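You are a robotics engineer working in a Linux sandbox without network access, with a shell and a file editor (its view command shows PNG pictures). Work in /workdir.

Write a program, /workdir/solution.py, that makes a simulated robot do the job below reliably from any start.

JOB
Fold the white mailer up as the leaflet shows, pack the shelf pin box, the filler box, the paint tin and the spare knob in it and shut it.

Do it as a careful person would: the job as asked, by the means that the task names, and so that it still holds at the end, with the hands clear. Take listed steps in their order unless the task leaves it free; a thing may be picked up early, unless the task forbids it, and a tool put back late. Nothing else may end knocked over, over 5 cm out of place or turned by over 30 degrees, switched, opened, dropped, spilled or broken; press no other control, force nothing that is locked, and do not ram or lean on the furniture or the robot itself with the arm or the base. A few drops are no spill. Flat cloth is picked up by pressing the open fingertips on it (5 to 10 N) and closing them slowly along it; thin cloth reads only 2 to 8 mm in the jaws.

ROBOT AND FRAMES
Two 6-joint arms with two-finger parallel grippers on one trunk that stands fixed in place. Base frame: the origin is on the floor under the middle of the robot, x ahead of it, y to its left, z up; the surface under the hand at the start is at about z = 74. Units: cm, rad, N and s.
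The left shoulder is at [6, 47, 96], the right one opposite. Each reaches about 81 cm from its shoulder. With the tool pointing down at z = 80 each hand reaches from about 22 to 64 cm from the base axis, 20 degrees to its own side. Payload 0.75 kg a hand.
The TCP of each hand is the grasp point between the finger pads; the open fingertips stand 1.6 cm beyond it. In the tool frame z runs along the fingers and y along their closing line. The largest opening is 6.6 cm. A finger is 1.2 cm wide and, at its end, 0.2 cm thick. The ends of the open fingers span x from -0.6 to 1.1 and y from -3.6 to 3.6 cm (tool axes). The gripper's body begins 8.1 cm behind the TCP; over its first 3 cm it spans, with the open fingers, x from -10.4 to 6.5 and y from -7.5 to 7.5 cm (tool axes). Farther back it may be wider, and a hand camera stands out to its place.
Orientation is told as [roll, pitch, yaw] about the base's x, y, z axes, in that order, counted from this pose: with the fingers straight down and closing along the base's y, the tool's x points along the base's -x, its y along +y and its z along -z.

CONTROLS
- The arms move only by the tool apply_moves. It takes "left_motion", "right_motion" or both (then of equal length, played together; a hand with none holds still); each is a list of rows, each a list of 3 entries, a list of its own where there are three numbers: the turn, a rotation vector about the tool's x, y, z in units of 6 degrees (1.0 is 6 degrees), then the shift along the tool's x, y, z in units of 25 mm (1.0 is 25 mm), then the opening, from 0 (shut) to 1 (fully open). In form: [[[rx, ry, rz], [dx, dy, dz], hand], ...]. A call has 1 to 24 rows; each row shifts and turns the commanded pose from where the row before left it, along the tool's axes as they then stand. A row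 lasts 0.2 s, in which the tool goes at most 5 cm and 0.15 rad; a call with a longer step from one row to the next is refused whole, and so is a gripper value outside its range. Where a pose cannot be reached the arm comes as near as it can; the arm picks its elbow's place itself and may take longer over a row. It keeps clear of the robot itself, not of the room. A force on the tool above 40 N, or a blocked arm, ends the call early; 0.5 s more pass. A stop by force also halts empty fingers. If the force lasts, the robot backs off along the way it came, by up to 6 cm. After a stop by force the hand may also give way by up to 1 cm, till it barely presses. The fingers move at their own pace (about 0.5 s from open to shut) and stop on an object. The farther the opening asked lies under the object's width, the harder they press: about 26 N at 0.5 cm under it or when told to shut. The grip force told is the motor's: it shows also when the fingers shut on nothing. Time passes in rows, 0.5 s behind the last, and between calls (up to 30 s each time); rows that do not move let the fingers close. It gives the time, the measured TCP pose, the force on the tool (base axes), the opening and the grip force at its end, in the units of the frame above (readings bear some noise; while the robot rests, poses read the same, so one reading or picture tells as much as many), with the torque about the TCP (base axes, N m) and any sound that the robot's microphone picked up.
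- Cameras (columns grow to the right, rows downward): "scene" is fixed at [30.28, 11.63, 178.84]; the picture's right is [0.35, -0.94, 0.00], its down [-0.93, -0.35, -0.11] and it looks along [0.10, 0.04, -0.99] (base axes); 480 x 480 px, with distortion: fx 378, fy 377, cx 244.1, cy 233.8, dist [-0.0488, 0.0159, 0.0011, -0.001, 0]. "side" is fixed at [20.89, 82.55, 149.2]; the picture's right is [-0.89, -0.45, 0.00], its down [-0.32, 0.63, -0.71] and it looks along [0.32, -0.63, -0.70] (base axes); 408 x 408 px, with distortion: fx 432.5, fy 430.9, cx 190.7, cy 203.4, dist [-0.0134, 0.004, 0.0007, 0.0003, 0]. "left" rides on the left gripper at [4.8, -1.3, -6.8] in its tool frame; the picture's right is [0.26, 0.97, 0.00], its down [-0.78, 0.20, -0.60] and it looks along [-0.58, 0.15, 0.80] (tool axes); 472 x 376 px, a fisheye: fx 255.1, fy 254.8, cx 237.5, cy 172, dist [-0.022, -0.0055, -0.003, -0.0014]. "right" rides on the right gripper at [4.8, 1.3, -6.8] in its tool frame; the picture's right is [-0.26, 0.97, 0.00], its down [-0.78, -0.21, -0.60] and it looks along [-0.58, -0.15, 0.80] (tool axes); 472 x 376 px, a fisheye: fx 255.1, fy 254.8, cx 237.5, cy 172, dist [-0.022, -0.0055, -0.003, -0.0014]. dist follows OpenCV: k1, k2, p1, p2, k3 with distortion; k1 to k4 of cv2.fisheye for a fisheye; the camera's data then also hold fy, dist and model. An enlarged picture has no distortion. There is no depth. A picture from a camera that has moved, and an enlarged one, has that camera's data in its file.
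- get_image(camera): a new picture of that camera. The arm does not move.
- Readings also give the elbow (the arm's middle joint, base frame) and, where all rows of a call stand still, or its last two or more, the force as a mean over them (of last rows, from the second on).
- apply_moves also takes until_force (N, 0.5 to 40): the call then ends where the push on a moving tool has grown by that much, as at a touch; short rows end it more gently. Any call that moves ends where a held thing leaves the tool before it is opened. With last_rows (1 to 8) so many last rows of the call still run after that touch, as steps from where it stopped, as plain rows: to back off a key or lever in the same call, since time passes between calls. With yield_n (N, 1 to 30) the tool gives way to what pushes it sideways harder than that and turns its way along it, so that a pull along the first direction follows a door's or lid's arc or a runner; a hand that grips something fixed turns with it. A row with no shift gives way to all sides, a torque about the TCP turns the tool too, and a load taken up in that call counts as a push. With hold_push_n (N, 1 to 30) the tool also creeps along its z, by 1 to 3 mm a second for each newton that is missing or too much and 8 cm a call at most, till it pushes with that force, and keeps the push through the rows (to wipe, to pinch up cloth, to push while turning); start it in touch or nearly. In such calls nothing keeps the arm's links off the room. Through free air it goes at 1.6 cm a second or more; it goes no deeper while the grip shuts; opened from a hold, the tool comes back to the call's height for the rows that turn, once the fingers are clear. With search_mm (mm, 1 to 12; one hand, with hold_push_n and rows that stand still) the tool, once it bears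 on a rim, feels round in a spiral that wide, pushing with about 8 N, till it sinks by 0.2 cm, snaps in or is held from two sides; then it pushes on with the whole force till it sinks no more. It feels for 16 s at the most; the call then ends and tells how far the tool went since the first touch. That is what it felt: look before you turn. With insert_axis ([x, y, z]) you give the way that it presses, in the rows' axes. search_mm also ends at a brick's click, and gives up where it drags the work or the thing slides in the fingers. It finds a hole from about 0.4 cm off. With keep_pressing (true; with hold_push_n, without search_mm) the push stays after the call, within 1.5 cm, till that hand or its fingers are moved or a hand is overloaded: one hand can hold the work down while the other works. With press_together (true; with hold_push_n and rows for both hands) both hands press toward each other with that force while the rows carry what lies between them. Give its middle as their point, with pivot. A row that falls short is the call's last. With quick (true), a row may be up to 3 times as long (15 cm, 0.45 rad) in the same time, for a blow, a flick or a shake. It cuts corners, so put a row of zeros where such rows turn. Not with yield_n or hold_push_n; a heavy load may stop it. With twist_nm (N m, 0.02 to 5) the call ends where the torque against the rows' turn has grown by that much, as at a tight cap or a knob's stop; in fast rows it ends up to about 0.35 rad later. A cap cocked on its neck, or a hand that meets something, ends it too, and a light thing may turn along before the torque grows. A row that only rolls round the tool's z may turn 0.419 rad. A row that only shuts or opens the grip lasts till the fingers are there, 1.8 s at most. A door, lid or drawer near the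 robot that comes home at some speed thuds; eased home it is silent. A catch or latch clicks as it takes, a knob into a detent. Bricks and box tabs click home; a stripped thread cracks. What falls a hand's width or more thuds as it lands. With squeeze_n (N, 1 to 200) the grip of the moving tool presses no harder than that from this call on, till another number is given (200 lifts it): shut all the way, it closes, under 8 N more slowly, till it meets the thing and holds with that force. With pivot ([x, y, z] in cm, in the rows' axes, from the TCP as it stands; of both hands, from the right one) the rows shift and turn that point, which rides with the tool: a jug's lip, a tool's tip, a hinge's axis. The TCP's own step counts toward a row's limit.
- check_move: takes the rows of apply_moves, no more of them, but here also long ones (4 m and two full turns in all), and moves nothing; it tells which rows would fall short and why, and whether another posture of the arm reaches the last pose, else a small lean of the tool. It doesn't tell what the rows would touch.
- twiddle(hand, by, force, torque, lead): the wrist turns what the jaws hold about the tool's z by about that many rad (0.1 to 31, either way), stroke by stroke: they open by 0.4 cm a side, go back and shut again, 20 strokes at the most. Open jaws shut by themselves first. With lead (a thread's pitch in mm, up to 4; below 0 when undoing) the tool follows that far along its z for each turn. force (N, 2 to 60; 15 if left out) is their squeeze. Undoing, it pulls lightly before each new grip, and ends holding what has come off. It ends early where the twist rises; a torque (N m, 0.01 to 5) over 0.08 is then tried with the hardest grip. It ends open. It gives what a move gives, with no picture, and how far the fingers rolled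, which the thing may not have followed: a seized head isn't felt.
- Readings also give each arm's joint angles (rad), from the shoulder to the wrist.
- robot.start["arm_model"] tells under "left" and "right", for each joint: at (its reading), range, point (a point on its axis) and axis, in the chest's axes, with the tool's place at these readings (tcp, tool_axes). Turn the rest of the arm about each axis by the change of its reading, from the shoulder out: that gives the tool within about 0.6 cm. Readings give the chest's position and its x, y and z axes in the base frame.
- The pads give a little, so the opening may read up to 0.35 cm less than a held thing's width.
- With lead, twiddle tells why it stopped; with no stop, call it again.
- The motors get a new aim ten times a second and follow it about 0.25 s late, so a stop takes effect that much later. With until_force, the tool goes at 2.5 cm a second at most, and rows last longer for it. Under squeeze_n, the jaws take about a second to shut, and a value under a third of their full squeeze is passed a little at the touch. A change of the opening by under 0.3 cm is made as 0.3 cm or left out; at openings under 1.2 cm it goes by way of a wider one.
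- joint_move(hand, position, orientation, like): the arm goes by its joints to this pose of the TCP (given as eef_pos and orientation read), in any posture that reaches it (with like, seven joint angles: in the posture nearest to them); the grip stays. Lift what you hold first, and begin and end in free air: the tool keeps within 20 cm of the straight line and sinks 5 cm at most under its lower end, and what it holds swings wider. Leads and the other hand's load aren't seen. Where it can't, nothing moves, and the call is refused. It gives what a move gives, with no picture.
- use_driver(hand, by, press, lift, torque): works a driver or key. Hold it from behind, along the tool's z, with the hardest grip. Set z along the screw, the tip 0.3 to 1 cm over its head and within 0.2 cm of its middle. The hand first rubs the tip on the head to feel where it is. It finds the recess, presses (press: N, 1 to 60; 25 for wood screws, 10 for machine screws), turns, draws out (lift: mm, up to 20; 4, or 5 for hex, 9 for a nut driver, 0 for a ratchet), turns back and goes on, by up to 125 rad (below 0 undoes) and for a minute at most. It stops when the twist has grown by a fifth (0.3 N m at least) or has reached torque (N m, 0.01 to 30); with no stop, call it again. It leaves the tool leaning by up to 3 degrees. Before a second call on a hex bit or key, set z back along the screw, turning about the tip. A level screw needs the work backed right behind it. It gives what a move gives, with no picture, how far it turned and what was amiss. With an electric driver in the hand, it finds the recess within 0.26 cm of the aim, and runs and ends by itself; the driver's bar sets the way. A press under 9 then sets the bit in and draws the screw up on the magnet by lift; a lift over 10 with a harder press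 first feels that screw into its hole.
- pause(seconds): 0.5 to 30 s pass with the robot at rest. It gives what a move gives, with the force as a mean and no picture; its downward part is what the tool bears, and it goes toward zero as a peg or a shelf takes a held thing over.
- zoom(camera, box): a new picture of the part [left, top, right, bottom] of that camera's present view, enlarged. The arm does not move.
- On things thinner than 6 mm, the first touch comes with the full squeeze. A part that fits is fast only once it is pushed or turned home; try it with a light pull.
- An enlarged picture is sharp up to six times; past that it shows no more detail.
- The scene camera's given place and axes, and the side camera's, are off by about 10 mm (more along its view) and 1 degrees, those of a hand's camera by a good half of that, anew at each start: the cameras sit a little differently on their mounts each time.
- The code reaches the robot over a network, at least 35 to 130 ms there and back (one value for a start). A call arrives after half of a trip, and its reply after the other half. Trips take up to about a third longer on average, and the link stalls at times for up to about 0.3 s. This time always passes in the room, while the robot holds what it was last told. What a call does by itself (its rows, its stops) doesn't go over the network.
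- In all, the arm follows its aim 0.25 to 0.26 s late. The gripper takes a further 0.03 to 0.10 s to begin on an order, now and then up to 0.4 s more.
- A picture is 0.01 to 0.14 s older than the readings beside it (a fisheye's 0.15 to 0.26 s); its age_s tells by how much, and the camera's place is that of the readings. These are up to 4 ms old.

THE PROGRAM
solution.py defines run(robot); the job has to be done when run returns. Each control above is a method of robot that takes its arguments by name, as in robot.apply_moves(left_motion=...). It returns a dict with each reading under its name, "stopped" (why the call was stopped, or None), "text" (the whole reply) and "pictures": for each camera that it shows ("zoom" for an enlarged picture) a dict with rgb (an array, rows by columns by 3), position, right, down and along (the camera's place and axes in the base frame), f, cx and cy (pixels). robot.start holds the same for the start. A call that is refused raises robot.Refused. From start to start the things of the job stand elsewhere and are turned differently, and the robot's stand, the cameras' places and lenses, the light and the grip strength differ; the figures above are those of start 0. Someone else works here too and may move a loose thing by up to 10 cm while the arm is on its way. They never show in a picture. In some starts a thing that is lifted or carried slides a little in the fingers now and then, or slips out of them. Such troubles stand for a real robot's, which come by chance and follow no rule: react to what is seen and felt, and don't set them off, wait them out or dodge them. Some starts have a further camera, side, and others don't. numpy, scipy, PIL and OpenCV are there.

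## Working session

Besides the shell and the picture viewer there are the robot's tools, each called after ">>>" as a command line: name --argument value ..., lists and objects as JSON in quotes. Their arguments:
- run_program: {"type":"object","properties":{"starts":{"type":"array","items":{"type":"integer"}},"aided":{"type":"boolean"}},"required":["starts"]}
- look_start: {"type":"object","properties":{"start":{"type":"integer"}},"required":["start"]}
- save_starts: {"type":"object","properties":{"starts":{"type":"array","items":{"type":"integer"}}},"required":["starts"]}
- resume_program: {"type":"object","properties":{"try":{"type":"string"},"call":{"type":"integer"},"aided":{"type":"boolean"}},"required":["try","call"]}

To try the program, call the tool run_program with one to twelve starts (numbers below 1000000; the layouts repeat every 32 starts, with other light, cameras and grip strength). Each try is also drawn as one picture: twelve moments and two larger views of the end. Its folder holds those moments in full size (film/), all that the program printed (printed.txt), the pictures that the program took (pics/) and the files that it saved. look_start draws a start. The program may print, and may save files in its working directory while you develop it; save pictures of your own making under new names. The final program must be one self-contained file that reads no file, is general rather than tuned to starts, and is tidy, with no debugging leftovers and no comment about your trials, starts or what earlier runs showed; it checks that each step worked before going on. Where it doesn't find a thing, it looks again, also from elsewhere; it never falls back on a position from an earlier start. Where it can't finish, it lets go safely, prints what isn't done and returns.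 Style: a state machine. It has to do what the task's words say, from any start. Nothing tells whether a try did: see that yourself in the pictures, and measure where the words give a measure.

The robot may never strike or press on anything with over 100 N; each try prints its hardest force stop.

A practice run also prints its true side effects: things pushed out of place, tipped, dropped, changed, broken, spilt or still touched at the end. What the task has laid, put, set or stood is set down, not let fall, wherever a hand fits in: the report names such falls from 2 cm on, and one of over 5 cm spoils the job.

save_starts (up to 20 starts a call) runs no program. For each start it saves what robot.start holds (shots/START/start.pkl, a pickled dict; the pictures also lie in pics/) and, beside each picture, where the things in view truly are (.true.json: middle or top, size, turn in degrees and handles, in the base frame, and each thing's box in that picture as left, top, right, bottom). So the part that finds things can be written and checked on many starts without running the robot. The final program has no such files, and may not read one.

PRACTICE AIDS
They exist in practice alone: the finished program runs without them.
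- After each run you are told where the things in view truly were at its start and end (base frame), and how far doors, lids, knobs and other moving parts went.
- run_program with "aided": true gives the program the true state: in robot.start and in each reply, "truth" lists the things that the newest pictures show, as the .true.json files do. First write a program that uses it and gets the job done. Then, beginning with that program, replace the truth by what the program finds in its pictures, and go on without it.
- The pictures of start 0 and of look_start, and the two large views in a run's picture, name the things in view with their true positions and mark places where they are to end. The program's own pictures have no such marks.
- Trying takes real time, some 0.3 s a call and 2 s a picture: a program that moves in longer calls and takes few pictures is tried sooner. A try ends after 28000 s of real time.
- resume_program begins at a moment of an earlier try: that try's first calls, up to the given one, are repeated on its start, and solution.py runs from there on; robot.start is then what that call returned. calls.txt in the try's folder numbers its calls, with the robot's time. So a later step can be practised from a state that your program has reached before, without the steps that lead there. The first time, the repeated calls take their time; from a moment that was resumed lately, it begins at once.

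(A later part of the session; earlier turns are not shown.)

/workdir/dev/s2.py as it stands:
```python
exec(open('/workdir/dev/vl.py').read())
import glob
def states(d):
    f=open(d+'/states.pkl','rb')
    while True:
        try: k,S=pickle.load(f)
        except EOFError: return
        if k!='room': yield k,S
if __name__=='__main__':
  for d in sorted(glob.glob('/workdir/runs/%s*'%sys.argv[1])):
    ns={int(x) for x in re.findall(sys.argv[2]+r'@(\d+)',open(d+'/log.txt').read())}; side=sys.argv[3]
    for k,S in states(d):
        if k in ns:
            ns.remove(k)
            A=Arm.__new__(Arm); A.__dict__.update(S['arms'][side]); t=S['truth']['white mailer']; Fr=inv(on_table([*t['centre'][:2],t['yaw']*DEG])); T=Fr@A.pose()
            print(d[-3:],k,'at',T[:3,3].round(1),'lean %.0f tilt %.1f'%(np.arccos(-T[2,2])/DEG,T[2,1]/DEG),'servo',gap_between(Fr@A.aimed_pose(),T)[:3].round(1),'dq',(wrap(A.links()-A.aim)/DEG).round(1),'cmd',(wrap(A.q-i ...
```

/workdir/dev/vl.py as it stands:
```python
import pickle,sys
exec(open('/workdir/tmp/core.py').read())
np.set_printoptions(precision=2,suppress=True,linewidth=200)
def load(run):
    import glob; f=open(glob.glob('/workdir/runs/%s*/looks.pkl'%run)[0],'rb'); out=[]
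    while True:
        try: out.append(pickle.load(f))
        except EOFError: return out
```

>>> run_program --starts '[3,8,14,21,0,1,5,11]' --aided true

```text
start 3: the program ran to its end; ended at 1244 s after 653 calls; force stops 3, the hardest at 44 N; side effects: none; picture: runs/063_start3/film.png
truly, at the start (base frame, cm): white mailer middle [42.1, 33.7, 74.1], turned 171.0 degrees; shelf pin box middle [43.5, -11.0, 75.4], turned -109.0 degrees; white mailer inside top [42.0, 33.3, 74.3], turned 171.0 degrees; filler box middle [39.7, -17.7, 75.3], turned -26.0 degrees; paint tin middle [34.6, -7.2, 75.5], turned -113.0 degrees; spare knob middle [31.3, -14.0, 75.5], turned -113.0 degrees; white mailer back wall middle [40.7, 25.5, 74.1], turned to -0.0 degrees (shut 90.0, open 0.0); white mailer front wall middle [43.4, 41.9, 74.1], turned to 0.0 degrees (shut 90.0, open 0.0); white mailer right outer wall middle [30.5, 35.6, 74.1], turned to -0.0 degrees (shut 90.0, open 0.0); white mailer left outer wall middle [53.7, 31.8, 74.1], turned to -0.0 degrees (shut 90.0, open 0.0); white mailer right back ear middle [30.0, 27.4, 74.1], turned to 0.0 degrees (shut 90.0, open 0.0); white mailer right front ear middle [32.7, 43.5, 74.1], turned to -0.0 degrees (shut 90.0, open 0.0); white mailer right wall top middle [27.3, 36.2, 74.1], turned to -0.0 degrees (shut 90.0, open 0.0); white mailer left back ear middle [51.5, 23.9, 74.1], turned to 0.0 degrees (shut 90.0, open 0.0); white mailer left front ear middle [54.1, 40.0, 74.1], turned to -0.0 degrees (shut 90.0, open 0.0); white mailer left wall top middle [56.9, 31.3, 74.1], turned to 0.0 degrees (shut 90.0, open 0.0)
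truly, at the end (base frame, cm): white mailer middle [51.0, 9.3, 74.1], turned -87.0 degrees; shelf pin box middle [43.5, -11.0, 75.4], turned -109.0 degrees; white mailer inside top [51.4, 9.4, 74.3], turned -87.0 degrees; filler box middle [39.7, -17.7, 75.3], turned -26.0 degrees; paint tin middle [34.6, -7.2, 75.5], turned -113.0 degrees; spare knob middle [31.3, -14.0, 75.5], turned -113.0 degrees; white mailer left lid wing middle [56.4, 19.4, 85.2], turned to 0.4 degrees (shut 90.0, open 0.0); white mailer left wall top middle [50.6, 17.9, 80.0], turned to 87.1 degrees (shut 90.0, open 0.0); white mailer left front ear middle [47.6, 17.7, 76.9], turned to 89.5 degrees (shut 90.0, open 0.0); white mailer left outer wall middle [50.6, 18.2, 77.1], turned to 89.5 degrees (shut 90.0, open 0.0); shallow blue tray middle [37.6, -12.5, 74.7], turned -113.0 degrees; white mailer left inner wall middle [50.6, 17.5, 77.1], turned to 92.2 degrees (shut 90.0, open 0.0); white mailer tuck flap middle [57.2, 9.6, 92.9], turned to -0.0 degrees (shut 90.0, open 0.0); white mailer left back ear middle [53.7, 18.0, 77.0], turned to 89.4 degrees (shut 90.0, open 0.0)
truly, parts that move: white mailer back wall turns from 90 (shut) to 0 (open) degrees: -0 at the start, -0.1 to 138.2 on the way, 87.4 at the end; white mailer front wall turns from 90 (shut) to 0 (open) degrees: 0 at the start, 0 to 140.3 on the way, 90.9 at the end; white mailer right outer wall turns from 90 (shut) to 0 (open) degrees: -0 at the start, -0.3 to 48.6 on the way, 11.7 at the end; white mailer left outer wall turns from 90 (shut) to 0 (open) degrees: -0 at the start, -0 to 90.5 on the way, 89.5 at the end; white mailer right back ear turns from 90 (shut) to 0 (open) degrees: 0 at the start, -5.2 to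 154.5 on the way, 63.4 at the end; white mailer right front ear turns from 90 (shut) to 0 (open) degrees: -0 at the start, -11.9 to 153.6 on the way, 86.4 at the end; white mailer right wall top turns from 90 (shut) to 0 (open) degrees: -0 at the start, -0.5 to 5.1 on the way, 0.9 at the end; white mailer left back ear turns from 90 (shut) to 0 (open) degrees: 0 at the start, -1.4 to 149.6 on the way, 89.4 at the end

start 8: the program ran to its end; ended at 1193 s after 652 calls; force stops 0; side effects: none; picture: runs/063_start8/film.png
truly, at the start (base frame, cm): white mailer middle [49.5, 31.0, 74.1], turned -164.0 degrees; shelf pin box middle [41.3, -11.2, 75.4], turned 92.0 degrees; white mailer inside top [49.6, 30.6, 74.3], turned -164.0 degrees; filler box middle [42.4, -3.5, 75.3], turned 175.0 degrees; paint tin middle [50.9, -11.5, 75.5], turned 88.0 degrees; spare knob middle [51.6, -4.0, 75.5], turned 88.0 degrees; shallow blue tray middle [46.2, -7.6, 74.7], turned 88.0 degrees; white mailer right front ear middle [36.8, 35.9, 74.1], turned to -0.0 degrees (shut 90.0, open 0.0); white mailer right outer wall middle [38.2, 27.8, 74.1], turned to -0.0 degrees (shut 90.0, open 0.0); white mailer right wall top middle [35.1, 27.0, 74.1], turned to -0.0 degrees (shut 90.0, open 0.0); white mailer front wall middle [47.3, 39.0, 74.1], turned to 0.0 degrees (shut 90.0, open 0.0); white mailer right inner wall middle [32.0, 26.1, 74.1], turned to -0.0 degrees (shut 90.0, open 0.0); white mailer right back ear middle [41.2, 20.2, 74.1], turned to 0.0 degrees (shut 90.0, open 0.0); white mailer back wall middle [51.7, 23.0, 74.1], turned to -0.0 degrees (shut 90.0, open 0.0); white mailer right lid wing middle [44.5, 12.5, 74.1], turned to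 0.0 degrees (shut 90.0, open 0.0); white mailer left front ear middle [57.8, 41.8, 74.1], turned to -0.0 degrees (shut 90.0, open 0.0)
truly, at the end (base frame, cm): white mailer middle [43.8, 17.6, 74.1], turned 47.0 degrees; shelf pin box middle [41.3, -11.2, 75.4], turned 92.0 degrees; white mailer inside top [43.5, 17.8, 74.3], turned 47.0 degrees; filler box middle [42.4, -3.5, 75.3], turned 175.0 degrees; paint tin middle [50.9, -11.5, 75.5], turned 88.0 degrees; spare knob middle [51.6, -4.0, 75.5], turned 88.0 degrees; white mailer tuck flap middle [39.9, 21.2, 93.0], turned to 0.0 degrees (shut 90.0, open 0.0); white mailer right lid wing middle [46.6, 28.4, 85.3], turned to -1.3 degrees (shut 90.0, open 0.0); white mailer lid middle [39.9, 21.2, 85.2], turned to -0.9 degrees (shut 90.0, open 0.0); white mailer right wall top middle [49.7, 23.8, 80.0], turned to 89.5 degrees (shut 90.0, open 0.0); white mailer right back ear middle [47.5, 25.8, 76.9], turned to 89.5 degrees (shut 90.0, open 0.0); white mailer right outer wall middle [49.9, 24.0, 77.1], turned to 89.5 degrees (shut 90.0, open 0.0); white mailer back wall middle [39.9, 21.2, 77.1], turned to 90.7 degrees (shut 90.0, open 0.0); white mailer right inner wall middle [49.4, 23.5, 77.1], turned to 89.8 degrees (shut 90.0, open 0.0); white mailer left lid wing middle [33.2, 14.1, 85.3], turned to -1.3 degrees (shut 90.0, open 0.0); white mailer right front ear middle [51.8, 21.7, 76.9], turned to 89.5 degrees (shut 90.0, open 0.0)
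truly, parts that move: white mailer right front ear turns from 90 (shut) to 0 (open) degrees: -0 at the start, -10.2 to 156.8 on the way, 89.5 at the end; white mailer right outer wall turns from 90 (shut) to 0 (open) degrees: -0 at the start, -0.1 to 90.5 on the way, 89.5 at the end; white mailer right wall top turns from 90 (shut) to 0 (open) degrees: -0 at the start, -0.5 to 98.9 on the way, 89.5 at the end; white mailer front wall turns from 90 (shut) to 0 (open) degrees: 0 at the start, 0 to 140 on the way, 90.6 at the end; white mailer right inner wall turns from 90 (shut) to 0 (open) degrees: -0 at the start, -0.3 to 99.7 on the way, 89.8 at the end; white mailer right back ear turns from 90 (shut) to 0 (open) degrees: 0 at the start, -6.9 to 151.1 on the way, 89.5 at the end; white mailer back wall turns from 90 (shut) to 0 (open) degrees: -0 at the start, -0.2 to 138.5 on the way, 90.7 at the end; white mailer right lid wing turns from 90 (shut) to 0 (open) degrees: 0 at the start, -1.3 to 0.3 on the way, -1.3 at the end

start 14: the program ran to its end; ended at 1681 s after 951 calls; force stops 0; side effects: none; picture: runs/063_start14/film.png
truly, at the start (base frame, cm): white mailer middle [44.6, 30.2, 74.1], turned -60.0 degrees; shelf pin box middle [51.1, -9.5, 75.4], turned -177.0 degrees; white mailer inside top [44.9, 30.4, 74.3], turned -60.0 degrees; filler box middle [43.4, -8.5, 75.3], turned -94.0 degrees; paint tin middle [51.3, 0.1, 75.5], turned 179.0 degrees; spare knob middle [43.8, 0.7, 75.5], turned 179.0 degrees; white mailer left outer wall middle [38.6, 40.4, 74.1], turned to -0.0 degrees (shut 90.0, open 0.0); white mailer left back ear middle [46.1, 43.7, 74.1], turned to 0.0 degrees (shut 90.0, open 0.0); shallow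 blue tray middle [47.5, -4.6, 74.7], turned 179.0 degrees; white mailer left wall top middle [37.0, 43.2, 74.1], turned to 0.0 degrees (shut 90.0, open 0.0); white mailer back wall middle [51.7, 34.4, 74.1], turned to -0.0 degrees (shut 90.0, open 0.0); white mailer left inner wall middle [35.4, 45.9, 74.1], turned to 0.0 degrees (shut 90.0, open 0.0); white mailer left front ear middle [32.0, 35.5, 74.1], turned to -0.0 degrees (shut 90.0, open 0.0); white mailer left lid wing middle [53.9, 47.0, 74.1], turned to 0.0 degrees (shut 90.0, open 0.0); white mailer front wall middle [37.4, 26.1, 74.1], turned to 0.0 degrees (shut 90.0, open 0.0); white mailer lid middle [58.8, 38.5, 74.1], turned to -0.0 degrees (shut 90.0, open 0.0)
truly, at the end (base frame, cm): white mailer middle [40.9, 19.7, 74.1], turned 148.0 degrees; shelf pin box middle [37.3, 21.3, 75.3], turned -121.0 degrees; white mailer inside top [40.7, 19.3, 74.3], turned 148.0 degrees; filler box middle [44.4, 16.1, 75.2], turned -124.0 degrees; paint tin middle [43.3, 19.9, 75.4], turned 83.0 degrees; spare knob middle [40.1, 17.4, 75.4], turned 80.0 degrees; white mailer right wall top middle [33.7, 24.1, 79.9], turned to 94.2 degrees (shut 90.0, open 0.0); white mailer right front ear middle [35.3, 26.8, 76.9], turned to 89.5 degrees (shut 90.0, open 0.0); white mailer right lid wing middle [34.5, 23.6, 77.6], turned to 94.0 degrees (shut 90.0, open 0.0); white mailer right outer wall middle [33.4, 24.3, 77.1], turned to 89.5 degrees (shut 90.0, open 0.0); white mailer right inner wall middle [34.0, 23.9, 77.1], turned to 85.1 degrees (shut 90.0, open 0.0); white mailer front wall middle [43.8, 24.3, 77.0], turned to 89.1 degrees (shut 90.0, open 0.0); white mailer tuck flap middle [43.6, 24.1, 76.9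], turned to 88.3 degrees (shut 90.0, open 0.0); white mailer lid middle [40.9, 19.7, 79.7], turned to 91.2 degrees (shut 90.0, open 0.0); white mailer right back ear middle [32.1, 21.6, 76.9], turned to 89.5 degrees (shut 90.0, open 0.0); white mailer left wall top middle [48.2, 15.2, 79.9], turned to 93.2 degrees (shut 90.0, open 0.0)
truly, parts that move: white mailer left outer wall turns from 90 (shut) to 0 (open) degrees: -0 at the start, -0.5 to 90.4 on the way, 89.5 at the end; white mailer left back ear turns from 90 (shut) to 0 (open) degrees: 0 at the start, -6.3 to 151.5 on the way, 89.5 at the end; white mailer left wall top turns from 90 (shut) to 0 (open) degrees: 0 at the start, -0.4 to 98.2 on the way, 93.2 at the end; white mailer back wall turns from 90 (shut) to 0 (open) degrees: -0 at the start, -0.2 to 138.2 on the way, 91.3 at the end; white mailer left inner wall turns from 90 (shut) to 0 (open) degrees: 0 at the start, 0 to 110.6 on the way, 86.1 at the end; white mailer left front ear turns from 90 (shut) to 0 (open) degrees: -0 at the start, -6.8 to 152.3 on the way, 89.5 at the end; white mailer left lid wing turns from 90 (shut) to 0 (open) degrees: 0 at the start, 0 to 162.8 on the way, 88.9 at the end; white mailer front wall turns from 90 (shut) to 0 (open) degrees: 0 at the start, 0 to 139.2 on the way, 89.1 at the end

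start 21: the program ran to its end; ended at 1184 s after 644 calls; force stops 4, the hardest at 42 N; side effects: spares tray was pushed out of place; picture: runs/063_start21/film.png
truly, at the start (base frame, cm): white mailer middle [44.6, 22.9, 74.1], turned -69.0 degrees; shelf pin box middle [42.1, -17.6, 75.4], turned 28.0 degrees; white mailer inside top [45.0, 23.0, 74.3], turned -69.0 degrees; filler box middle [49.4, -15.2, 75.3], turned 111.0 degrees; paint tin middle [46.0, -26.4, 75.5], turned 24.0 degrees; spare knob middle [53.0, -23.7, 75.5], turned 24.0 degrees; shallow blue tray middle [47.4, -20.5, 74.7], turned 24.0 degrees; white mailer front wall middle [36.8, 20.0, 74.1], turned to 0.0 degrees (shut 90.0, open 0.0); white mailer right front ear middle [40.8, 9.8, 74.1], turned to -0.0 degrees (shut 90.0, open 0.0); white mailer left front ear middle [33.1, 30.2, 74.1], turned to -0.0 degrees (shut 90.0, open 0.0); white mailer right outer wall middle [48.7, 11.9, 74.1], turned to -0.0 degrees (shut 90.0, open 0.0); white mailer right wall top middle [49.9, 8.8, 74.1], turned to 0.0 degrees (shut 90.0, open 0.0); white mailer right inner wall middle [51.0, 5.9, 74.1], turned to 0.0 degrees (shut 90.0, open 0.0); white mailer left outer wall middle [40.4, 33.9, 74.1], turned to -0.0 degrees (shut 90.0, open 0.0); white mailer back wall middle [52.4, 25.8, 74.1], turned to -0.0 degrees (shut 90.0, open 0.0); white mailer left wall top middle [39.3, 36.9, 74.1], turned to 0.0 degrees (shut 90.0, open 0.0)
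truly, at the end (base frame, cm): white mailer middle [40.4, 7.9, 74.1], turned 76.0 degrees; shelf pin box middle [47.4, -20.1, 75.4], turned 27.0 degrees; white mailer inside top [40.1, 8.0, 74.3], turned 76.0 degrees; filler box middle [54.8, -17.8, 75.3], turned 110.0 degrees; paint tin middle [51.2, -28.9, 75.5], turned 23.0 degrees; spare knob middle [58.2, -26.4, 75.5], turned 24.0 degrees; white mailer right lid wing middle [36.9, 18.8, 85.2], turned to -1.5 degrees (shut 90.0, open 0.0); shallow blue tray middle [53.0, -23.2, 74.7], turned 23.0 degrees; white mailer tuck flap middle [34.5, 9.3, 92.9], turned to 9.0 degrees (shut 90.0, open 0.0); white mailer right wall top middle [42.5, 16.1, 80.0], turned to 84.8 degrees (shut 90.0, open 0.0); white mailer right back ear middle [39.4, 16.9, 77.0], turned to 89.4 degrees (shut 90.0, open 0.0); white mailer right outer wall middle [42.5, 16.5, 77.1], turned to 89.5 degrees (shut 90.0, open 0.0); white mailer left inner wall middle [36.2, -9.6, 76.0], turned to -0.1 degrees (shut 90.0, open 0.0); white mailer right inner wall middle [42.4, 15.8, 77.2], turned to 94.5 degrees (shut 90.0, open 0.0); white mailer lid middle [34.6, 9.3, 85.2], turned to -1.2 degrees (shut 90.0, open 0.0); white mailer right front ear middle [45.6, 15.4, 77.0], turned to 89.4 degrees (shut 90.0, open 0.0)
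truly, parts that move: white mailer front wall turns from 90 (shut) to 0 (open) degrees: 0 at the start, -0.6 to 139.2 on the way, 86.6 at the end; white mailer right front ear turns from 90 (shut) to 0 (open) degrees: -0 at the start, -8.6 to 157.5 on the way, 89.4 at the end; white mailer left front ear turns from 90 (shut) to 0 (open) degrees: -0 at the start, -6.5 to 155.7 on the way, 59.5 at the end; white mailer right outer wall turns from 90 (shut) to 0 (open) degrees: -0 at the start, -0.1 to 90.5 on the way, 89.5 at the end; white mailer right wall top turns from 90 (shut) to 0 (open) degrees: 0 at the start, -0.1 to 98.8 on the way, 84.8 at the end; white mailer right inner wall turns from 90 (shut) to 0 (open) degrees: 0 at the start, 0 to 110.5 on the way, 94.5 at the end; white mailer left outer wall turns from 90 (shut) to 0 (open) degrees: -0 at the start, -0.5 to 47.5 on the way, 11.6 at the end; white mailer back wall turns from 90 (shut) to 0 (open) degrees: -0 at the start, -0.3 to 139 on the way, 87.3 at the end

start 0: the program ran to its end; ended at 952 s after 492 calls; force stops 1, the hardest at 52 N; side effects: none; picture: runs/063_start0/film.png
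truly, at the start (base frame, cm): white mailer middle [49.4, 24.3, 74.1], turned 16.0 degrees; shelf pin box middle [41.0, -12.2, 75.4], turned 175.0 degrees; white mailer inside top [49.3, 24.7, 74.3], turned 16.0 degrees; filler box middle [33.5, -10.2, 75.3], turned -102.0 degrees; paint tin middle [42.5, -2.8, 75.5], turned 171.0 degrees; spare knob middle [35.2, -1.1, 75.5], turned 171.0 degrees; white mailer left outer wall middle [38.1, 21.1, 74.1], turned to -0.0 degrees (shut 90.0, open 0.0); white mailer back wall middle [47.1, 32.3, 74.1], turned to -0.0 degrees (shut 90.0, open 0.0); white mailer left back ear middle [36.7, 29.2, 74.1], turned to 0.0 degrees (shut 90.0, open 0.0); white mailer left wall top middle [35.0, 20.2, 74.1], turned to 0.0 degrees (shut 90.0, open 0.0); white mailer front wall middle [51.7, 16.3, 74.1], turned to 0.0 degrees (shut 90.0, open 0.0); white mailer left front ear middle [41.2, 13.5, 74.1], turned to -0.0 degrees (shut 90.0, open 0.0); white mailer left inner wall middle [31.9, 19.3, 74.1], turned to 0.0 degrees (shut 90.0, open 0.0); white mailer lid middle [44.9, 40.1, 74.1], turned to -0.0 degrees (shut 90.0, open 0.0); white mailer left lid wing middle [35.4, 37.5, 74.1], turned to 0.0 degrees (shut 90.0, open 0.0); white mailer right outer wall middle [60.7, 27.5, 74.1], turned to -0.0 degrees (shut 90.0, open 0.0)
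truly, at the end (base frame, cm): white mailer middle [40.7, 19.8, 74.1], turned -86.0 degrees; shelf pin box middle [41.0, -12.2, 75.4], turned 175.0 degrees; white mailer inside top [41.1, 19.8, 74.3], turned -86.0 degrees; filler box middle [33.5, -10.2, 75.3], turned -102.0 degrees; paint tin middle [42.5, -2.8, 75.5], turned 171.0 degrees; spare knob middle [35.2, -1.1, 75.5], turned 170.0 degrees; white mailer left lid wing middle [46.0, 29.9, 85.2], turned to 1.1 degrees (shut 90.0, open 0.0); white mailer tuck flap middle [47.0, 20.2, 92.9], turned to 0.0 degrees (shut 90.0, open 0.0); white mailer left wall top middle [40.1, 28.3, 80.0], turned to 86.9 degrees (shut 90.0, open 0.0); white mailer left outer wall middle [40.1, 28.6, 77.1], turned to 89.5 degrees (shut 90.0, open 0.0); white mailer left inner wall middle [40.2, 27.9, 77.1], turned to 92.3 degrees (shut 90.0, open 0.0); white mailer left front ear middle [37.2, 28.1, 76.9], turned to 89.5 degrees (shut 90.0, open 0.0); white mailer left back ear middle [43.3, 28.5, 77.0], turned to 89.4 degrees (shut 90.0, open 0.0); white mailer lid middle [46.6, 20.1, 85.2], turned to -0.3 degrees (shut 90.0, open 0.0); white mailer front wall middle [35.3, 19.4, 77.0], turned to 91.3 degrees (shut 90.0, open 0.0); white mailer back wall middle [46.2, 20.1, 77.1], turned to 87.3 degrees (shut 90.0, open 0.0)
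truly, parts that move: white mailer left outer wall turns from 90 (shut) to 0 (open) degrees: -0 at the start, -0.1 to 90.4 on the way, 89.5 at the end; white mailer back wall turns from 90 (shut) to 0 (open) degrees: -0 at the start, -0.4 to 137.6 on the way, 87.3 at the end; white mailer left back ear turns from 90 (shut) to 0 (open) degrees: 0 at the start, -3.4 to 150.9 on the way, 89.4 at the end; white mailer left wall top turns from 90 (shut) to 0 (open) degrees: 0 at the start, -0.5 to 98.8 on the way, 86.9 at the end; white mailer front wall turns from 90 (shut) to 0 (open) degrees: 0 at the start, 0 to 138.6 on the way, 91.3 at the end; white mailer left front ear turns from 90 (shut) to 0 (open) degrees: -0 at the start, -6 to 158.4 on the way, 89.5 at the end; white mailer left inner wall turns from 90 (shut) to 0 (open) degrees: 0 at the start, -0.3 to 100.6 on the way, 92.3 at the end; white mailer lid turns from 90 (shut) to 0 (open) degrees: -0 at the start, -0.8 to 0.9 on the way, -0.3 at the end

start 1: the program ran to its end; ended at 1339 s after 729 calls; force stops 2, the hardest at 40 N; side effects: none; picture: runs/063_start1/film.png
truly, at the start (base frame, cm): white mailer middle [36.7, 27.5, 74.1], turned -70.0 degrees; shelf pin box middle [23.4, -9.1, 75.4], turned 84.0 degrees; white mailer inside top [37.0, 27.6, 74.3], turned -70.0 degrees; filler box middle [25.6, -1.7, 75.3], turned 167.0 degrees; paint tin middle [32.9, -10.9, 75.5], turned 80.0 degrees; spare knob middle [34.6, -3.6, 75.5], turned 80.0 degrees; white mailer left outer wall middle [32.6, 38.5, 74.1], turned to -0.0 degrees (shut 90.0, open 0.0); white mailer front wall middle [28.9, 24.6, 74.1], turned to 0.0 degrees (shut 90.0, open 0.0); white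 mailer left front ear middle [25.2, 34.8, 74.1], turned to -0.0 degrees (shut 90.0, open 0.0); white mailer left wall top middle [31.4, 41.5, 74.1], turned to 0.0 degrees (shut 90.0, open 0.0); white mailer back wall middle [44.5, 30.4, 74.1], turned to -0.0 degrees (shut 90.0, open 0.0); white mailer left back ear middle [40.5, 40.5, 74.1], turned to 0.0 degrees (shut 90.0, open 0.0); shallow blue tray middle [28.8, -6.4, 74.7], turned 80.0 degrees; white mailer left inner wall middle [30.3, 44.5, 74.1], turned to 0.0 degrees (shut 90.0, open 0.0); white mailer right outer wall middle [40.8, 16.5, 74.1], turned to -0.0 degrees (shut 90.0, open 0.0); white mailer right front ear middle [32.8, 14.5, 74.1], turned to -0.0 degrees (shut 90.0, open 0.0)
truly, at the end (base frame, cm): white mailer middle [50.9, 4.9, 74.1], turned 81.0 degrees; shelf pin box middle [23.4, -9.1, 75.4], turned 84.0 degrees; white mailer inside top [50.5, 4.9, 74.3], turned 81.0 degrees; filler box middle [25.6, -1.7, 75.3], turned 167.0 degrees; paint tin middle [32.9, -10.9, 75.5], turned 80.0 degrees; spare knob middle [34.6, -3.6, 75.5], turned 80.0 degrees; white mailer right lid wing middle [46.4, 15.5, 85.2], turned to -1.4 degrees (shut 90.0, open 0.0); white mailer left inner wall middle [48.1, -12.8, 76.4], turned to 1.0 degrees (shut 90.0, open 0.0); white mailer left lid wing middle [43.4, -3.9, 85.2], turned to -0.7 degrees (shut 90.0, open 0.0); white mailer tuck flap middle [44.4, 5.9, 92.9], turned to -0.8 degrees (shut 90.0, open 0.0); mailer leaflet middle [73.5, 32.7, 87.3], turned -83.0 degrees
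truly, parts that move: white mailer left outer wall turns from 90 (shut) to 0 (open) degrees: -0 at the start, -0.5 to 49.3 on the way, 12.7 at the end; white mailer front wall turns from 90 (shut) to 0 (open) degrees: 0 at the start, -1.7 to 140.6 on the way, 88.6 at the end; white mailer left front ear turns from 90 (shut) to 0 (open) degrees: -0 at the start, -11.1 to 157.2 on the way, 81.8 at the end; white mailer left wall top turns from 90 (shut) to 0 (open) degrees: 0 at the start, -0.1 to 1.3 on the way, 1.2 at the end; white mailer back wall turns from 90 (shut) to 0 (open) degrees: -0 at the start, -0.3 to 138.1 on the way, 87.6 at the end; white mailer left back ear turns from 90 (shut) to 0 (open) degrees: 0 at the start, -1.4 to 154.3 on the way, 81.6 at the end; white mailer left inner wall turns from 90 (shut) to 0 (open) degrees: 0 at the start, 0 to 1.2 on the way, 1 at the end; white mailer right outer wall turns from 90 (shut) to 0 (open) degrees: -0 at the start, -0.1 to 90.5 on the way, 89.5 at the end

start 5: the program ran to its end; ended at 1568 s after 881 calls; force stops 0; side effects: none; picture: runs/063_start5/film.png
truly, at the start (base frame, cm): white mailer middle [36.3, 36.9, 74.1], turned -117.0 degrees; shelf pin box middle [45.0, -5.2, 75.4], turned -148.0 degrees; white mailer inside top [36.6, 36.7, 74.3], turned -117.0 degrees; filler box middle [37.8, -8.1, 75.3], turned -65.0 degrees; paint tin middle [40.5, 3.3, 75.5], turned -152.0 degrees; spare knob middle [33.7, 0.1, 75.5], turned -152.0 degrees; white mailer left outer wall middle [41.6, 47.4, 74.1], turned to -0.0 degrees (shut 90.0, open 0.0); white mailer left wall top middle [43.0, 50.3, 74.1], turned to 0.0 degrees (shut 90.0, open 0.0); white mailer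 left front ear middle [33.9, 50.3, 74.1], turned to -0.0 degrees (shut 90.0, open 0.0); white mailer left back ear middle [48.4, 42.9, 74.1], turned to 0.0 degrees (shut 90.0, open 0.0); white mailer front wall middle [28.9, 40.6, 74.1], turned to 0.0 degrees (shut 90.0, open 0.0); white mailer left inner wall middle [44.4, 53.1, 74.1], turned to 0.0 degrees (shut 90.0, open 0.0); white mailer back wall middle [43.7, 33.1, 74.1], turned to -0.0 degrees (shut 90.0, open 0.0); shallow blue tray middle [39.5, -2.7, 74.7], turned -152.0 degrees; white mailer left lid wing middle [55.4, 38.2, 74.1], turned to 0.0 degrees (shut 90.0, open 0.0); white mailer lid middle [51.0, 29.5, 74.1], turned to -0.0 degrees (shut 90.0, open 0.0)
truly, at the end (base frame, cm): white mailer middle [35.0, 18.1, 74.2], turned 140.0 degrees; shelf pin box middle [31.5, 19.6, 75.3], turned 43.0 degrees; white mailer inside top [34.7, 17.8, 74.3], turned 140.0 degrees; filler box middle [38.4, 15.0, 75.2], turned -130.0 degrees; paint tin middle [35.1, 22.5, 75.4], turned 115.0 degrees; spare knob middle [34.3, 15.0, 75.4], turned -75.0 degrees; white mailer tuck flap middle [38.6, 22.5, 86.1], turned to 35.9 degrees (shut 90.0, open 0.0); white mailer right lid wing middle [29.3, 23.1, 81.4], turned to 94.7 degrees (shut 90.0, open 0.0); white mailer right wall top middle [28.4, 23.5, 79.9], turned to 94.3 degrees (shut 90.0, open 0.0); white mailer right front ear middle [30.4, 25.9, 76.9], turned to 89.5 degrees (shut 90.0, open 0.0); white mailer lid middle [34.3, 17.3, 83.0], turned to 52.9 degrees (shut 90.0, open 0.0); white mailer right outer wall middle [28.2, 23.7, 77.1], turned to 89.5 degrees (shut 90.0, open 0.0); white mailer front wall middle [38.4, 22.3, 77.0], turned to 90.0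 degrees (shut 90.0, open 0.0); white mailer right inner wall middle [28.7, 23.3, 77.1], turned to 85.0 degrees (shut 90.0, open 0.0); white mailer right back ear middle [26.5, 21.2, 76.9], turned to 89.5 degrees (shut 90.0, open 0.0); white mailer left lid wing middle [41.7, 10.9, 83.4], turned to -11.1 degrees (shut 90.0, open 0.0)
truly, parts that move: white mailer left outer wall turns from 90 (shut) to 0 (open) degrees: -0 at the start, -0 to 90.4 on the way, 89.6 at the end; white mailer left wall top turns from 90 (shut) to 0 (open) degrees: 0 at the start, -0.1 to 99.3 on the way, 94.9 at the end; white mailer left front ear turns from 90 (shut) to 0 (open) degrees: -0 at the start, -11.6 to 155.9 on the way, 89.5 at the end; white mailer left back ear turns from 90 (shut) to 0 (open) degrees: 0 at the start, -1.4 to 143.5 on the way, 89.5 at the end; white mailer front wall turns from 90 (shut) to 0 (open) degrees: 0 at the start, -2 to 141 on the way, 90 at the end; white mailer left inner wall turns from 90 (shut) to 0 (open) degrees: 0 at the start, -0.1 to 109.2 on the way, 85.4 at the end; white mailer back wall turns from 90 (shut) to 0 (open) degrees: -0 at the start, -0 to 138.6 on the way, 91 at the end; white mailer left lid wing turns from 90 (shut) to 0 (open) degrees: 0 at the start, -24.5 to 11.3 on the way, -11.1 at the end

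start 11: the program ran to its end; ended at 1353 s after 731 calls; force stops 3, the hardest at 52 N; side effects: none; picture: runs/063_start11/film.png
truly, at the start (base frame, cm): white mailer middle [38.5, 36.0, 74.1], turned -126.0 degrees; shelf pin box middle [33.7, -15.0, 75.4], turned 79.0 degrees; white mailer inside top [38.8, 35.8, 74.3], turned -126.0 degrees; filler box middle [36.4, -7.7, 75.3], turned 162.0 degrees; paint tin middle [43.0, -17.4, 75.5], turned 75.0 degrees; spare knob middle [45.3, -10.2, 75.5], turned 75.0 degrees; white mailer back wall middle [45.2, 31.1, 74.1], turned to -0.0 degrees (shut 90.0, open 0.0); white mailer right back ear middle [38.6, 22.5, 74.1], turned to 0.0 degrees (shut 90.0, open 0.0); white mailer right outer wall middle [31.5, 26.6, 74.1], turned to -0.0 degrees (shut 90.0, open 0.0); white mailer right wall top middle [29.6, 24.0, 74.1], turned to 0.0 degrees (shut 90.0, open 0.0); white mailer front wall middle [31.8, 40.9, 74.1], turned to 0.0 degrees (shut 90.0, open 0.0); white mailer lid middle [51.7, 26.3, 74.1], turned to -0.0 degrees (shut 90.0, open 0.0); white mailer right front ear middle [25.5, 32.1, 74.1], turned to -0.0 degrees (shut 90.0, open 0.0); shallow blue tray middle [39.3, -12.6, 74.7], turned 75.0 degrees; white mailer right lid wing middle [45.9, 18.3, 74.1], turned to 0.0 degrees (shut 90.0, open 0.0); white mailer right inner wall middle [27.7, 21.4, 74.1], turned to 0.0 degrees (shut 90.0, open 0.0)
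truly, at the end (base frame, cm): white mailer middle [42.2, 9.5, 74.1], turned -81.0 degrees; shelf pin box middle [36.5, -20.2, 75.4], turned 97.0 degrees; white mailer inside top [42.5, 9.5, 74.3], turned -81.0 degrees; filler box middle [36.9, -12.5, 75.3], turned -180.0 degrees; paint tin middle [46.1, -19.7, 75.5], turned 93.0 degrees; spare knob middle [46.1, -12.2, 75.5], turned 93.0 degrees; white mailer left lid wing middle [46.3, 20.1, 85.2], turned to -0.5 degrees (shut 90.0, open 0.0); white mailer left wall top middle [40.8, 17.9, 80.0], turned to 80.6 degrees (shut 90.0, open 0.0); shallow blue tray middle [41.1, -16.3, 74.7], turned 93.0 degrees; white mailer tuck flap middle [48.9, 10.5, 92.8], turned to -17.3 degrees (shut 90.0, open 0.0); white mailer left outer wall middle [40.8, 18.2, 77.1], turned to 89.6 degrees (shut 90.0, open 0.0); white mailer left back ear middle [43.9, 18.4, 77.0], turned to 89.5 degrees (shut 90.0, open 0.0); white mailer left inner wall middle [40.9, 17.5, 77.2], turned to 98.6 degrees (shut 90.0, open 0.0); white mailer left front ear middle [37.8, 17.4, 77.0], turned to 89.5 degrees (shut 90.0, open 0.0); white mailer lid middle [47.8, 10.4, 85.2], turned to -1.7 degrees (shut 90.0, open 0.0)
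truly, parts that move: white mailer back wall turns from 90 (shut) to 0 (open) degrees: -0 at the start, -0.3 to 138.2 on the way, 89 at the end; white mailer right back ear turns from 90 (shut) to 0 (open) degrees: 0 at the start, -4.1 to 154.4 on the way, 89.5 at the end; white mailer right outer wall turns from 90 (shut) to 0 (open) degrees: -0 at the start, -0.8 to 90.5 on the way, 89.5 at the end; white mailer right wall top turns from 90 (shut) to 0 (open) degrees: 0 at the start, -0.5 to 98.6 on the way, 94.7 at the end; white mailer front wall turns from 90 (shut) to 0 (open) degrees: 0 at the start, -0.5 to 140.2 on the way, 89 at the end; white mailer lid turns from 90 (shut) to 0 (open) degrees: -0 at the start, -2.7 to 30.6 on the way, -1.7 at the end; white mailer right front ear turns from 90 (shut) to 0 (open) degrees: -0 at the start, -10.2 to 158.8 on the way, 89.5 at the end; white mailer right lid wing turns from 90 (shut) to 0 (open) degrees: 0 at the start, 0 to 15.3 on the way, 9.3 at the end
```

```bash
cd /workdir; for s in 3 8 14 21 0 1 5 11; do echo "== $s"; grep -E "^END|Trouble|   at |Giving|^STATE" runs/063_start$s/log.txt | awk '/^STATE/{st=$2" "$4; next} /^Trouble/{sub(/Trouble while [^:]*: /,""); t=substr($0,1,70); next} /   at /{print st, t, "|", substr($0,7,60); next} {print}' | cut -c1-170; done
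```

```text
== 3
close_sides n=349 the right hand did not arrive | travel < park < release < click < roll < close_sides < step 
close_sides n=402 the right hand did not arrive | travel < park < release < click < roll < close_sides < step 
close_sides n=482 stopped in row 6 (left hand): the force on the tool passed its limit a | play < follow < trace < trace < roll < close_sides < step Tr
close_sides n=518 stopped in row 2 (left hand): the force on the tool passed its limit a | play < follow < trace < trace < click < roll < close_sides T
close_sides n=575 stopped in row 2 (left hand): the force on the tool passed its limit a | play < follow < trace < trace < click < roll < close_sides T
Giving up after too many tries (side L). Not done: closing the sides; packing the things; folding the lid's wings; folding the tuck flap; shutting the lid.
END t=1244 cpu=254 wall=2707
== 8
close_sides n=290 the right hand did not arrive | travel < park < release < click < roll < close_sides < step 
Giving up after too many tries (side R). Not done: closing the sides; packing the things; folding the lid's wings; folding the tuck flap; shutting the lid.
END t=1193 cpu=229 wall=2760
== 14
pack_things n=439 the paint tin is not in sight | seek < pack < pack_things < step Trouble
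pack_things n=492 the paint tin is not in sight | seek < pack < pack_things < step Trouble
pack_things n=550 the paint tin is not in sight | seek < pack < pack_things < step Trouble
pack_things n=745 stopped in row 4 (right hand): the held thing left the tool; the comma | play < follow < trace < line < take < pack < pack_things Tro
fold_tuck n=880 the mailer is not where it was expected | look < reach < reach_ < pinch < drag < drag_ < bring Unseen
END t=1680 cpu=199 wall=3403
== 21
turn_ears n=166 the mailer is not where it was expected | look < reach < reach_ < sweep < turn_ears < step Unseen
close_sides n=311 the right hand did not arrive | travel < park < release < click < roll < close_sides < step 
close_sides n=357 stopped in row 6 (left hand): the force on the tool passed its limit a | play < follow < trace < trace < roll < close_sides < step Tr
close_sides n=399 stopped in row 2 (left hand): the force on the tool passed its limit a | play < follow < trace < trace < click < roll < close_sides T
close_sides n=472 stopped in row 1 (left hand): the force on the tool passed its limit a | play < follow < trace < trace < click < roll < close_sides T
close_sides n=556 stopped in row 2 (left hand): the force on the tool passed its limit a | play < follow < trace < trace < click < roll < close_sides T
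Giving up after too many tries (side R). Not done: closing the sides; packing the things; folding the lid's wings; folding the tuck flap; shutting the lid.
END t=1184 cpu=266 wall=2784
== 0
close_sides n=285 the right hand did not arrive | travel < park < release < click < roll < close_sides < step 
close_sides n=420 stopped in row 9 (left hand): the force on the tool passed its limit a | play < follow < trace < trace < roll < close_sides < step Tr
close_sides n=452 no place is found for the mailer | bring < choose < close_sides < step Trouble
close_sides n=475 no place is found for the mailer | bring < choose < close_sides < step Trouble
Giving up after too many tries (side L). Not done: closing the sides; packing the things; folding the lid's wings; folding the tuck flap; shutting the lid.
END t=952 cpu=174 wall=2150
== 1
stand_walls n=48 stopped in row 9 (left hand): the held thing left the tool; the comman | play < follow < trace < trace < bend < stand_walls < step Tr
close_sides n=365 the right hand did not arrive | travel < park < release < click < roll < close_sides < step 
close_sides n=437 stopped in row 1 (left hand): the force on the tool passed its limit a | play < follow < trace < trace < click < roll < close_sides T
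close_sides n=603 stopped in row 5 (left hand): the force on the tool passed its limit a | play < follow < trace < trace < click < roll < close_sides T
Giving up after too many tries (side R). Not done: closing the sides; packing the things; folding the lid's wings; folding the tuck flap; shutting the lid.
END t=1338 cpu=269 wall=2997
== 5
pack_things n=454 the mailer is not where it was expected | look < reach < reach_ < pinch < drag < drag_ < bring Unseen
fold_wings n=542 the mailer is not where it was expected | overview < check < sweep < fold_wings < step Trouble
fold_wings n=588 the mailer is not where it was expected | look < reach < reach_ < sweep < fold_wings < step Unseen
fold_wings n=659 the mailer is not where it was expected | overview < check < sweep < fold_wings < step Trouble
fold_wings n=681 the mailer is not where it was expected | look < reach < reach_ < sweep < fold_wings < step Unseen
fold_tuck n=770 the mailer is not where it was expected | look < drag < drag_ < bring < choose < fold_tuck < step Unse
shut_lid n=835 the mailer is not where it was expected | look < reach < reach_ < shut < shut_lid < step Unseen
END t=1568 cpu=227 wall=3561
== 11
close_sides n=286 the right hand did not arrive | travel < park < release < click < roll < close_sides < step 
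close_sides n=332 stopped in row 6 (left hand): the force on the tool passed its limit a | play < follow < trace < trace < roll < close_sides < step Tr
close_sides n=451 stopped in row 8 (right hand): the force on the tool passed its limit  | play < follow < trace < trace < roll < close_sides < step Tr
close_sides n=484 stopped (left hand): the held thing left the tool; the commanded pose  | swing < resync < travel < reach < reach_ < pinch < drag Trou
close_sides n=510 the mailer is not where it was expected | overview < survey < survey_ < recover < step Trouble
close_sides n=588 the walls do not stand upright | square_walls < roll < close_sides < step Trouble
Giving up after too many tries (side R). Not done: closing the sides; packing the things; folding the lid's wings; folding the tuck flap; shutting the lid.
END t=1353 cpu=290 wall=3087
```

```bash
cd /workdir && grep -n "n=290" runs/063_start8/log.txt; awk '/n=290/{f=1} f{print; c++} c>32{exit}' runs/063_start8/log.txt | cut -c1-260; cat dev/s1.py dev/s5.py | head -40
```

```text
113:STATE close_sides t=564 n=290 cpu=64 wall=1259
STATE close_sides t=564 n=290 cpu=64 wall=1259
drag by front to [40. 18. 80.]
 stroke front {} w1 m0.48
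  look295l  0.73/87 est [40.5 27.3] 91  TRUE [41.1, 27.0, 74.1] 90 F=83 B=69 feL=89 beL=88 oL=25 feR=91 beR=88 oR=24?
  look302l  0.70/79 est [40.  17.9] 79  TRUE [40.6, 17.9, 74.1] 78 F=81 B=70 feL=89 beL=88 oL=25 feR=91 beR=88 oR=24?
  look305l  0.79/156 est [40. 18.] 79  TRUE [40.6, 17.9, 74.1] 78 F=81 B=70 feL=89? beL=88? oL=25? feR=91 beR=88 oR=24
  look308r  0.78/216 est [40.2 18.3] 79  TRUE [40.6, 17.9, 74.1] 78 F=81? B=70? feL=89 beL=88 oL=25 feR=91 beR=88? oR=24?
  held@314 gap 6.56 Fz 23 TRUE [40.6, 17.9, 74.1] 78 F=84 B=68 feL=93 beL=91 oL=21 feR=91? beR=88? oR=24?
  look316l  0.76/151 est [40.2 18.2] 79 oL=25~7 TRUE [40.6, 17.9, 74.1] 78 F=84 B=68 feL=93 beL=91 oL=21 feR=91? beR=88? oR=24?
  look319l  0.73/133 est [40.2 18.1] 79 oL=24~7 TRUE [40.6, 17.9, 74.1] 78 F=91 B=77 feL=93 beL=90 oL=20 feR=91? beR=88? oR=24?
  look322l  0.73/132 est [40.2 18.1] 79 oL=24~7 TRUE [40.6, 17.9, 74.1] 78 F=89 B=86 feL=92 beL=90 oL=20 feR=91? beR=88? oR=24?
  roll 81/7/7@326 gap 0.00 Fz -3 TRUE [40.6, 17.9, 74.1] 78 F=89? B=87? feL=92 beL=90 oL=20 feR=91 beR=88? oR=84 tR=6 iR=5
  roll 90/78/13@328 gap 5.16 Fz 4 TRUE [40.6, 17.9, 74.1] 78 F=89? B=87? feL=93 beL=90 oL=20 feR=91 beR=89 oR=85 tR=84 iR=12
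  roll 90/90/74@330 gap 2.36 Fz 3 TRUE [40.6, 17.9, 74.1] 78 F=89 B=87? feL=93 beL=90 oL=20 feR=91 beR=90 oR=90 tR=99 iR=57
  low@332 gap 3.24 Fz 5 TRUE [40.6, 17.9, 74.1] 78 F=89 B=87? feL=93 beL=90 oL=20 feR=91 beR=90 oR=90 tR=99 iR=56
  TEXT 333 stopped in row 7 (left hand): the held thing left the tool; the commanded pose is now the measured one
  SOUND 334 heard: click, click
  squeezed@336 gap 0.88 Fz -4 TRUE [40.5, 17.8, 74.2] 78 F=89 B=87? feL=92 beL=89 oL=20 feR=90 beR=90 oR=90 tR=81 iR=99
Trouble while closing the sides: the right hand did not arrive
   at travel < park < release < click < roll < close_sides < step Trouble
  trouble@342 gap 2.96 Fz -4 TRUE [40.5, 17.8, 74.1] 78 F=89 B=88 feL=91? beL=89? oL=20? feR=90 beR=90 oR=90 tR=81 iR=98
STATE close_sides t=658 n=342 cpu=72 wall=1482
  look348l  0.71/163 est [40.4 18.2] 79 tR=48~15 iR=53~15 TRUE [40.5, 17.8, 74.1] 78 F=89? B=88 feL=91? beL=89? oL=20? feR=90 beR=90 oR=90 tR=81 iR=98
  look351l  0.72/176 est [40.3 18.3] 79 tR=40~15 iR=47~15 TRUE [40.5, 17.8, 74.1] 78 F=89 B=88 feL=91? beL=89? oL=20? feR=90 beR=90 oR=90 tR=81 iR=98
  look354l  0.59/192 est [40.1 18.2] 79 tR=56~15 iR=55~15 TRUE [40.5, 17.8, 74.1] 78 F=89 B=88 feL=91? beL=89? oL=20? feR=90 beR=90 oR=90 tR=81 iR=98
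  look357l  0.68/171 est [40.1 18.3] 79 tR=45~15 iR=52~15 TRUE [40.5, 17.8, 74.1] 78 F=89 B=88 feL=90 beL=89? oL=20? feR=90 beR=90? oR=90? tR=81 iR=98
  look360l  0.70/88 est [40.1 18.3] 79 tR=-2~15 iR=-2~15 TRUE [40.5, 17.8, 74.1] 78 F=89 B=88 feL=90? beL=89? oL=20? feR=90 beR=90 oR=90 tR=81 iR=98
  look363r  0.65/182 est [40.1 18.3] 79 tR=4~15 TRUE [40.5, 17.8, 74.1] 78 F=89? B=88? feL=90 beL=89 oL=20 feR=90 beR=90? oR=90 tR=81 iR=98?
  held@369 gap 6.44 Fz 27 TRUE [40.4, 17.8, 74.1] 77 F=89 B=88 feL=90 beL=89 oL=19 feR=90? beR=90? oR=90? tR=81? iR=98?
  look371l  0.67/83 est [40.3 18.3] 79  TRUE [40.4, 17.8, 74.1] 77 F=89 B=88 feL=90 beL=89 oL=19 feR=90? beR=90? oR=90? tR=81? iR=98?
  roll 90/63/61@375 gap 3.56 Fz 2 TRUE [40.4, 17.8, 74.1] 77 F=89? B=88? feL=90 beL=89 oL=19 feR=90 beR=90 oR=90 tR=84 iR=96
  roll 90/89/62@377 gap 2.56 Fz 3 TRUE [40.4, 17.8, 74.1] 77 F=89 B=88? feL=90 beL=89 oL=19 feR=90 beR=90 oR=90 tR=84 iR=96
  roll 90/90/74@379 gap 2.56 Fz 3 TRUE [40.4, 17.8, 74.1] 77 F=89 B=88? feL=90 beL=89 oL=19 feR=90 beR=90 oR=90 tR=84 iR=96
exec(open('/workdir/dev/vl.py').read())
import glob
f=open(glob.glob('/workdir/runs/%s*'%sys.argv[1])[0]+'/states.pkl','rb'); a,b=map(int,sys.argv[2:4]); side=(sys.argv+['left'])[4]
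while True:
    try: k,S=pickle.load(f)
    except EOFError: break
    if k!='room' and a<=k<=b:
        A=Arm.__new__(Arm); A.__dict__.update(S['arms'][side]); t=S['truth']['white mailer']; Fr=inv(on_table([*t['centre'][:2],t['yaw']*DEG]))
        print(k,'aim',(Fr@A.aimed_pose())[:3,3].round(2),'servo',gap_between(Fr@A.aimed_pose(),Fr@A.pose())[:3].round(2),'trim',A.trim[:3].round(2),'h %.2f'%S['box']['x'][3],A.force.round())
__name__='x'; exec(open('/workdir/dev/s2.py').read())
a,b=map(int,sys.argv[2:4]); side=(sys.argv+['left'])[4]; last=None
for k,S in states('/workdir/runs/'+sys.argv[1].replace('_','_start')):
    if a<=k<=b and k!=last:
        last=k; A=Arm.__new__(Arm); A.__dict__.update(S['arms'][side]); t=S['truth']['white mailer']; Fr=inv(on_table([*t['centre'][:2],t['yaw']*DEG])); T=Fr@A.pose()
        print(k,'at',T[:3,3].round(1),'servo',gap_between(Fr@A.aimed_pose(),T)[:3].round(1),'q',A.q.round(2),'dq',(wrap(A.links()-A.aim)/DEG).round(1),'low %.1f'%apply(T,np.vstack([body_corners(side),finger_corners(A.gap)]))[:,2].min(),A.force.round())
```

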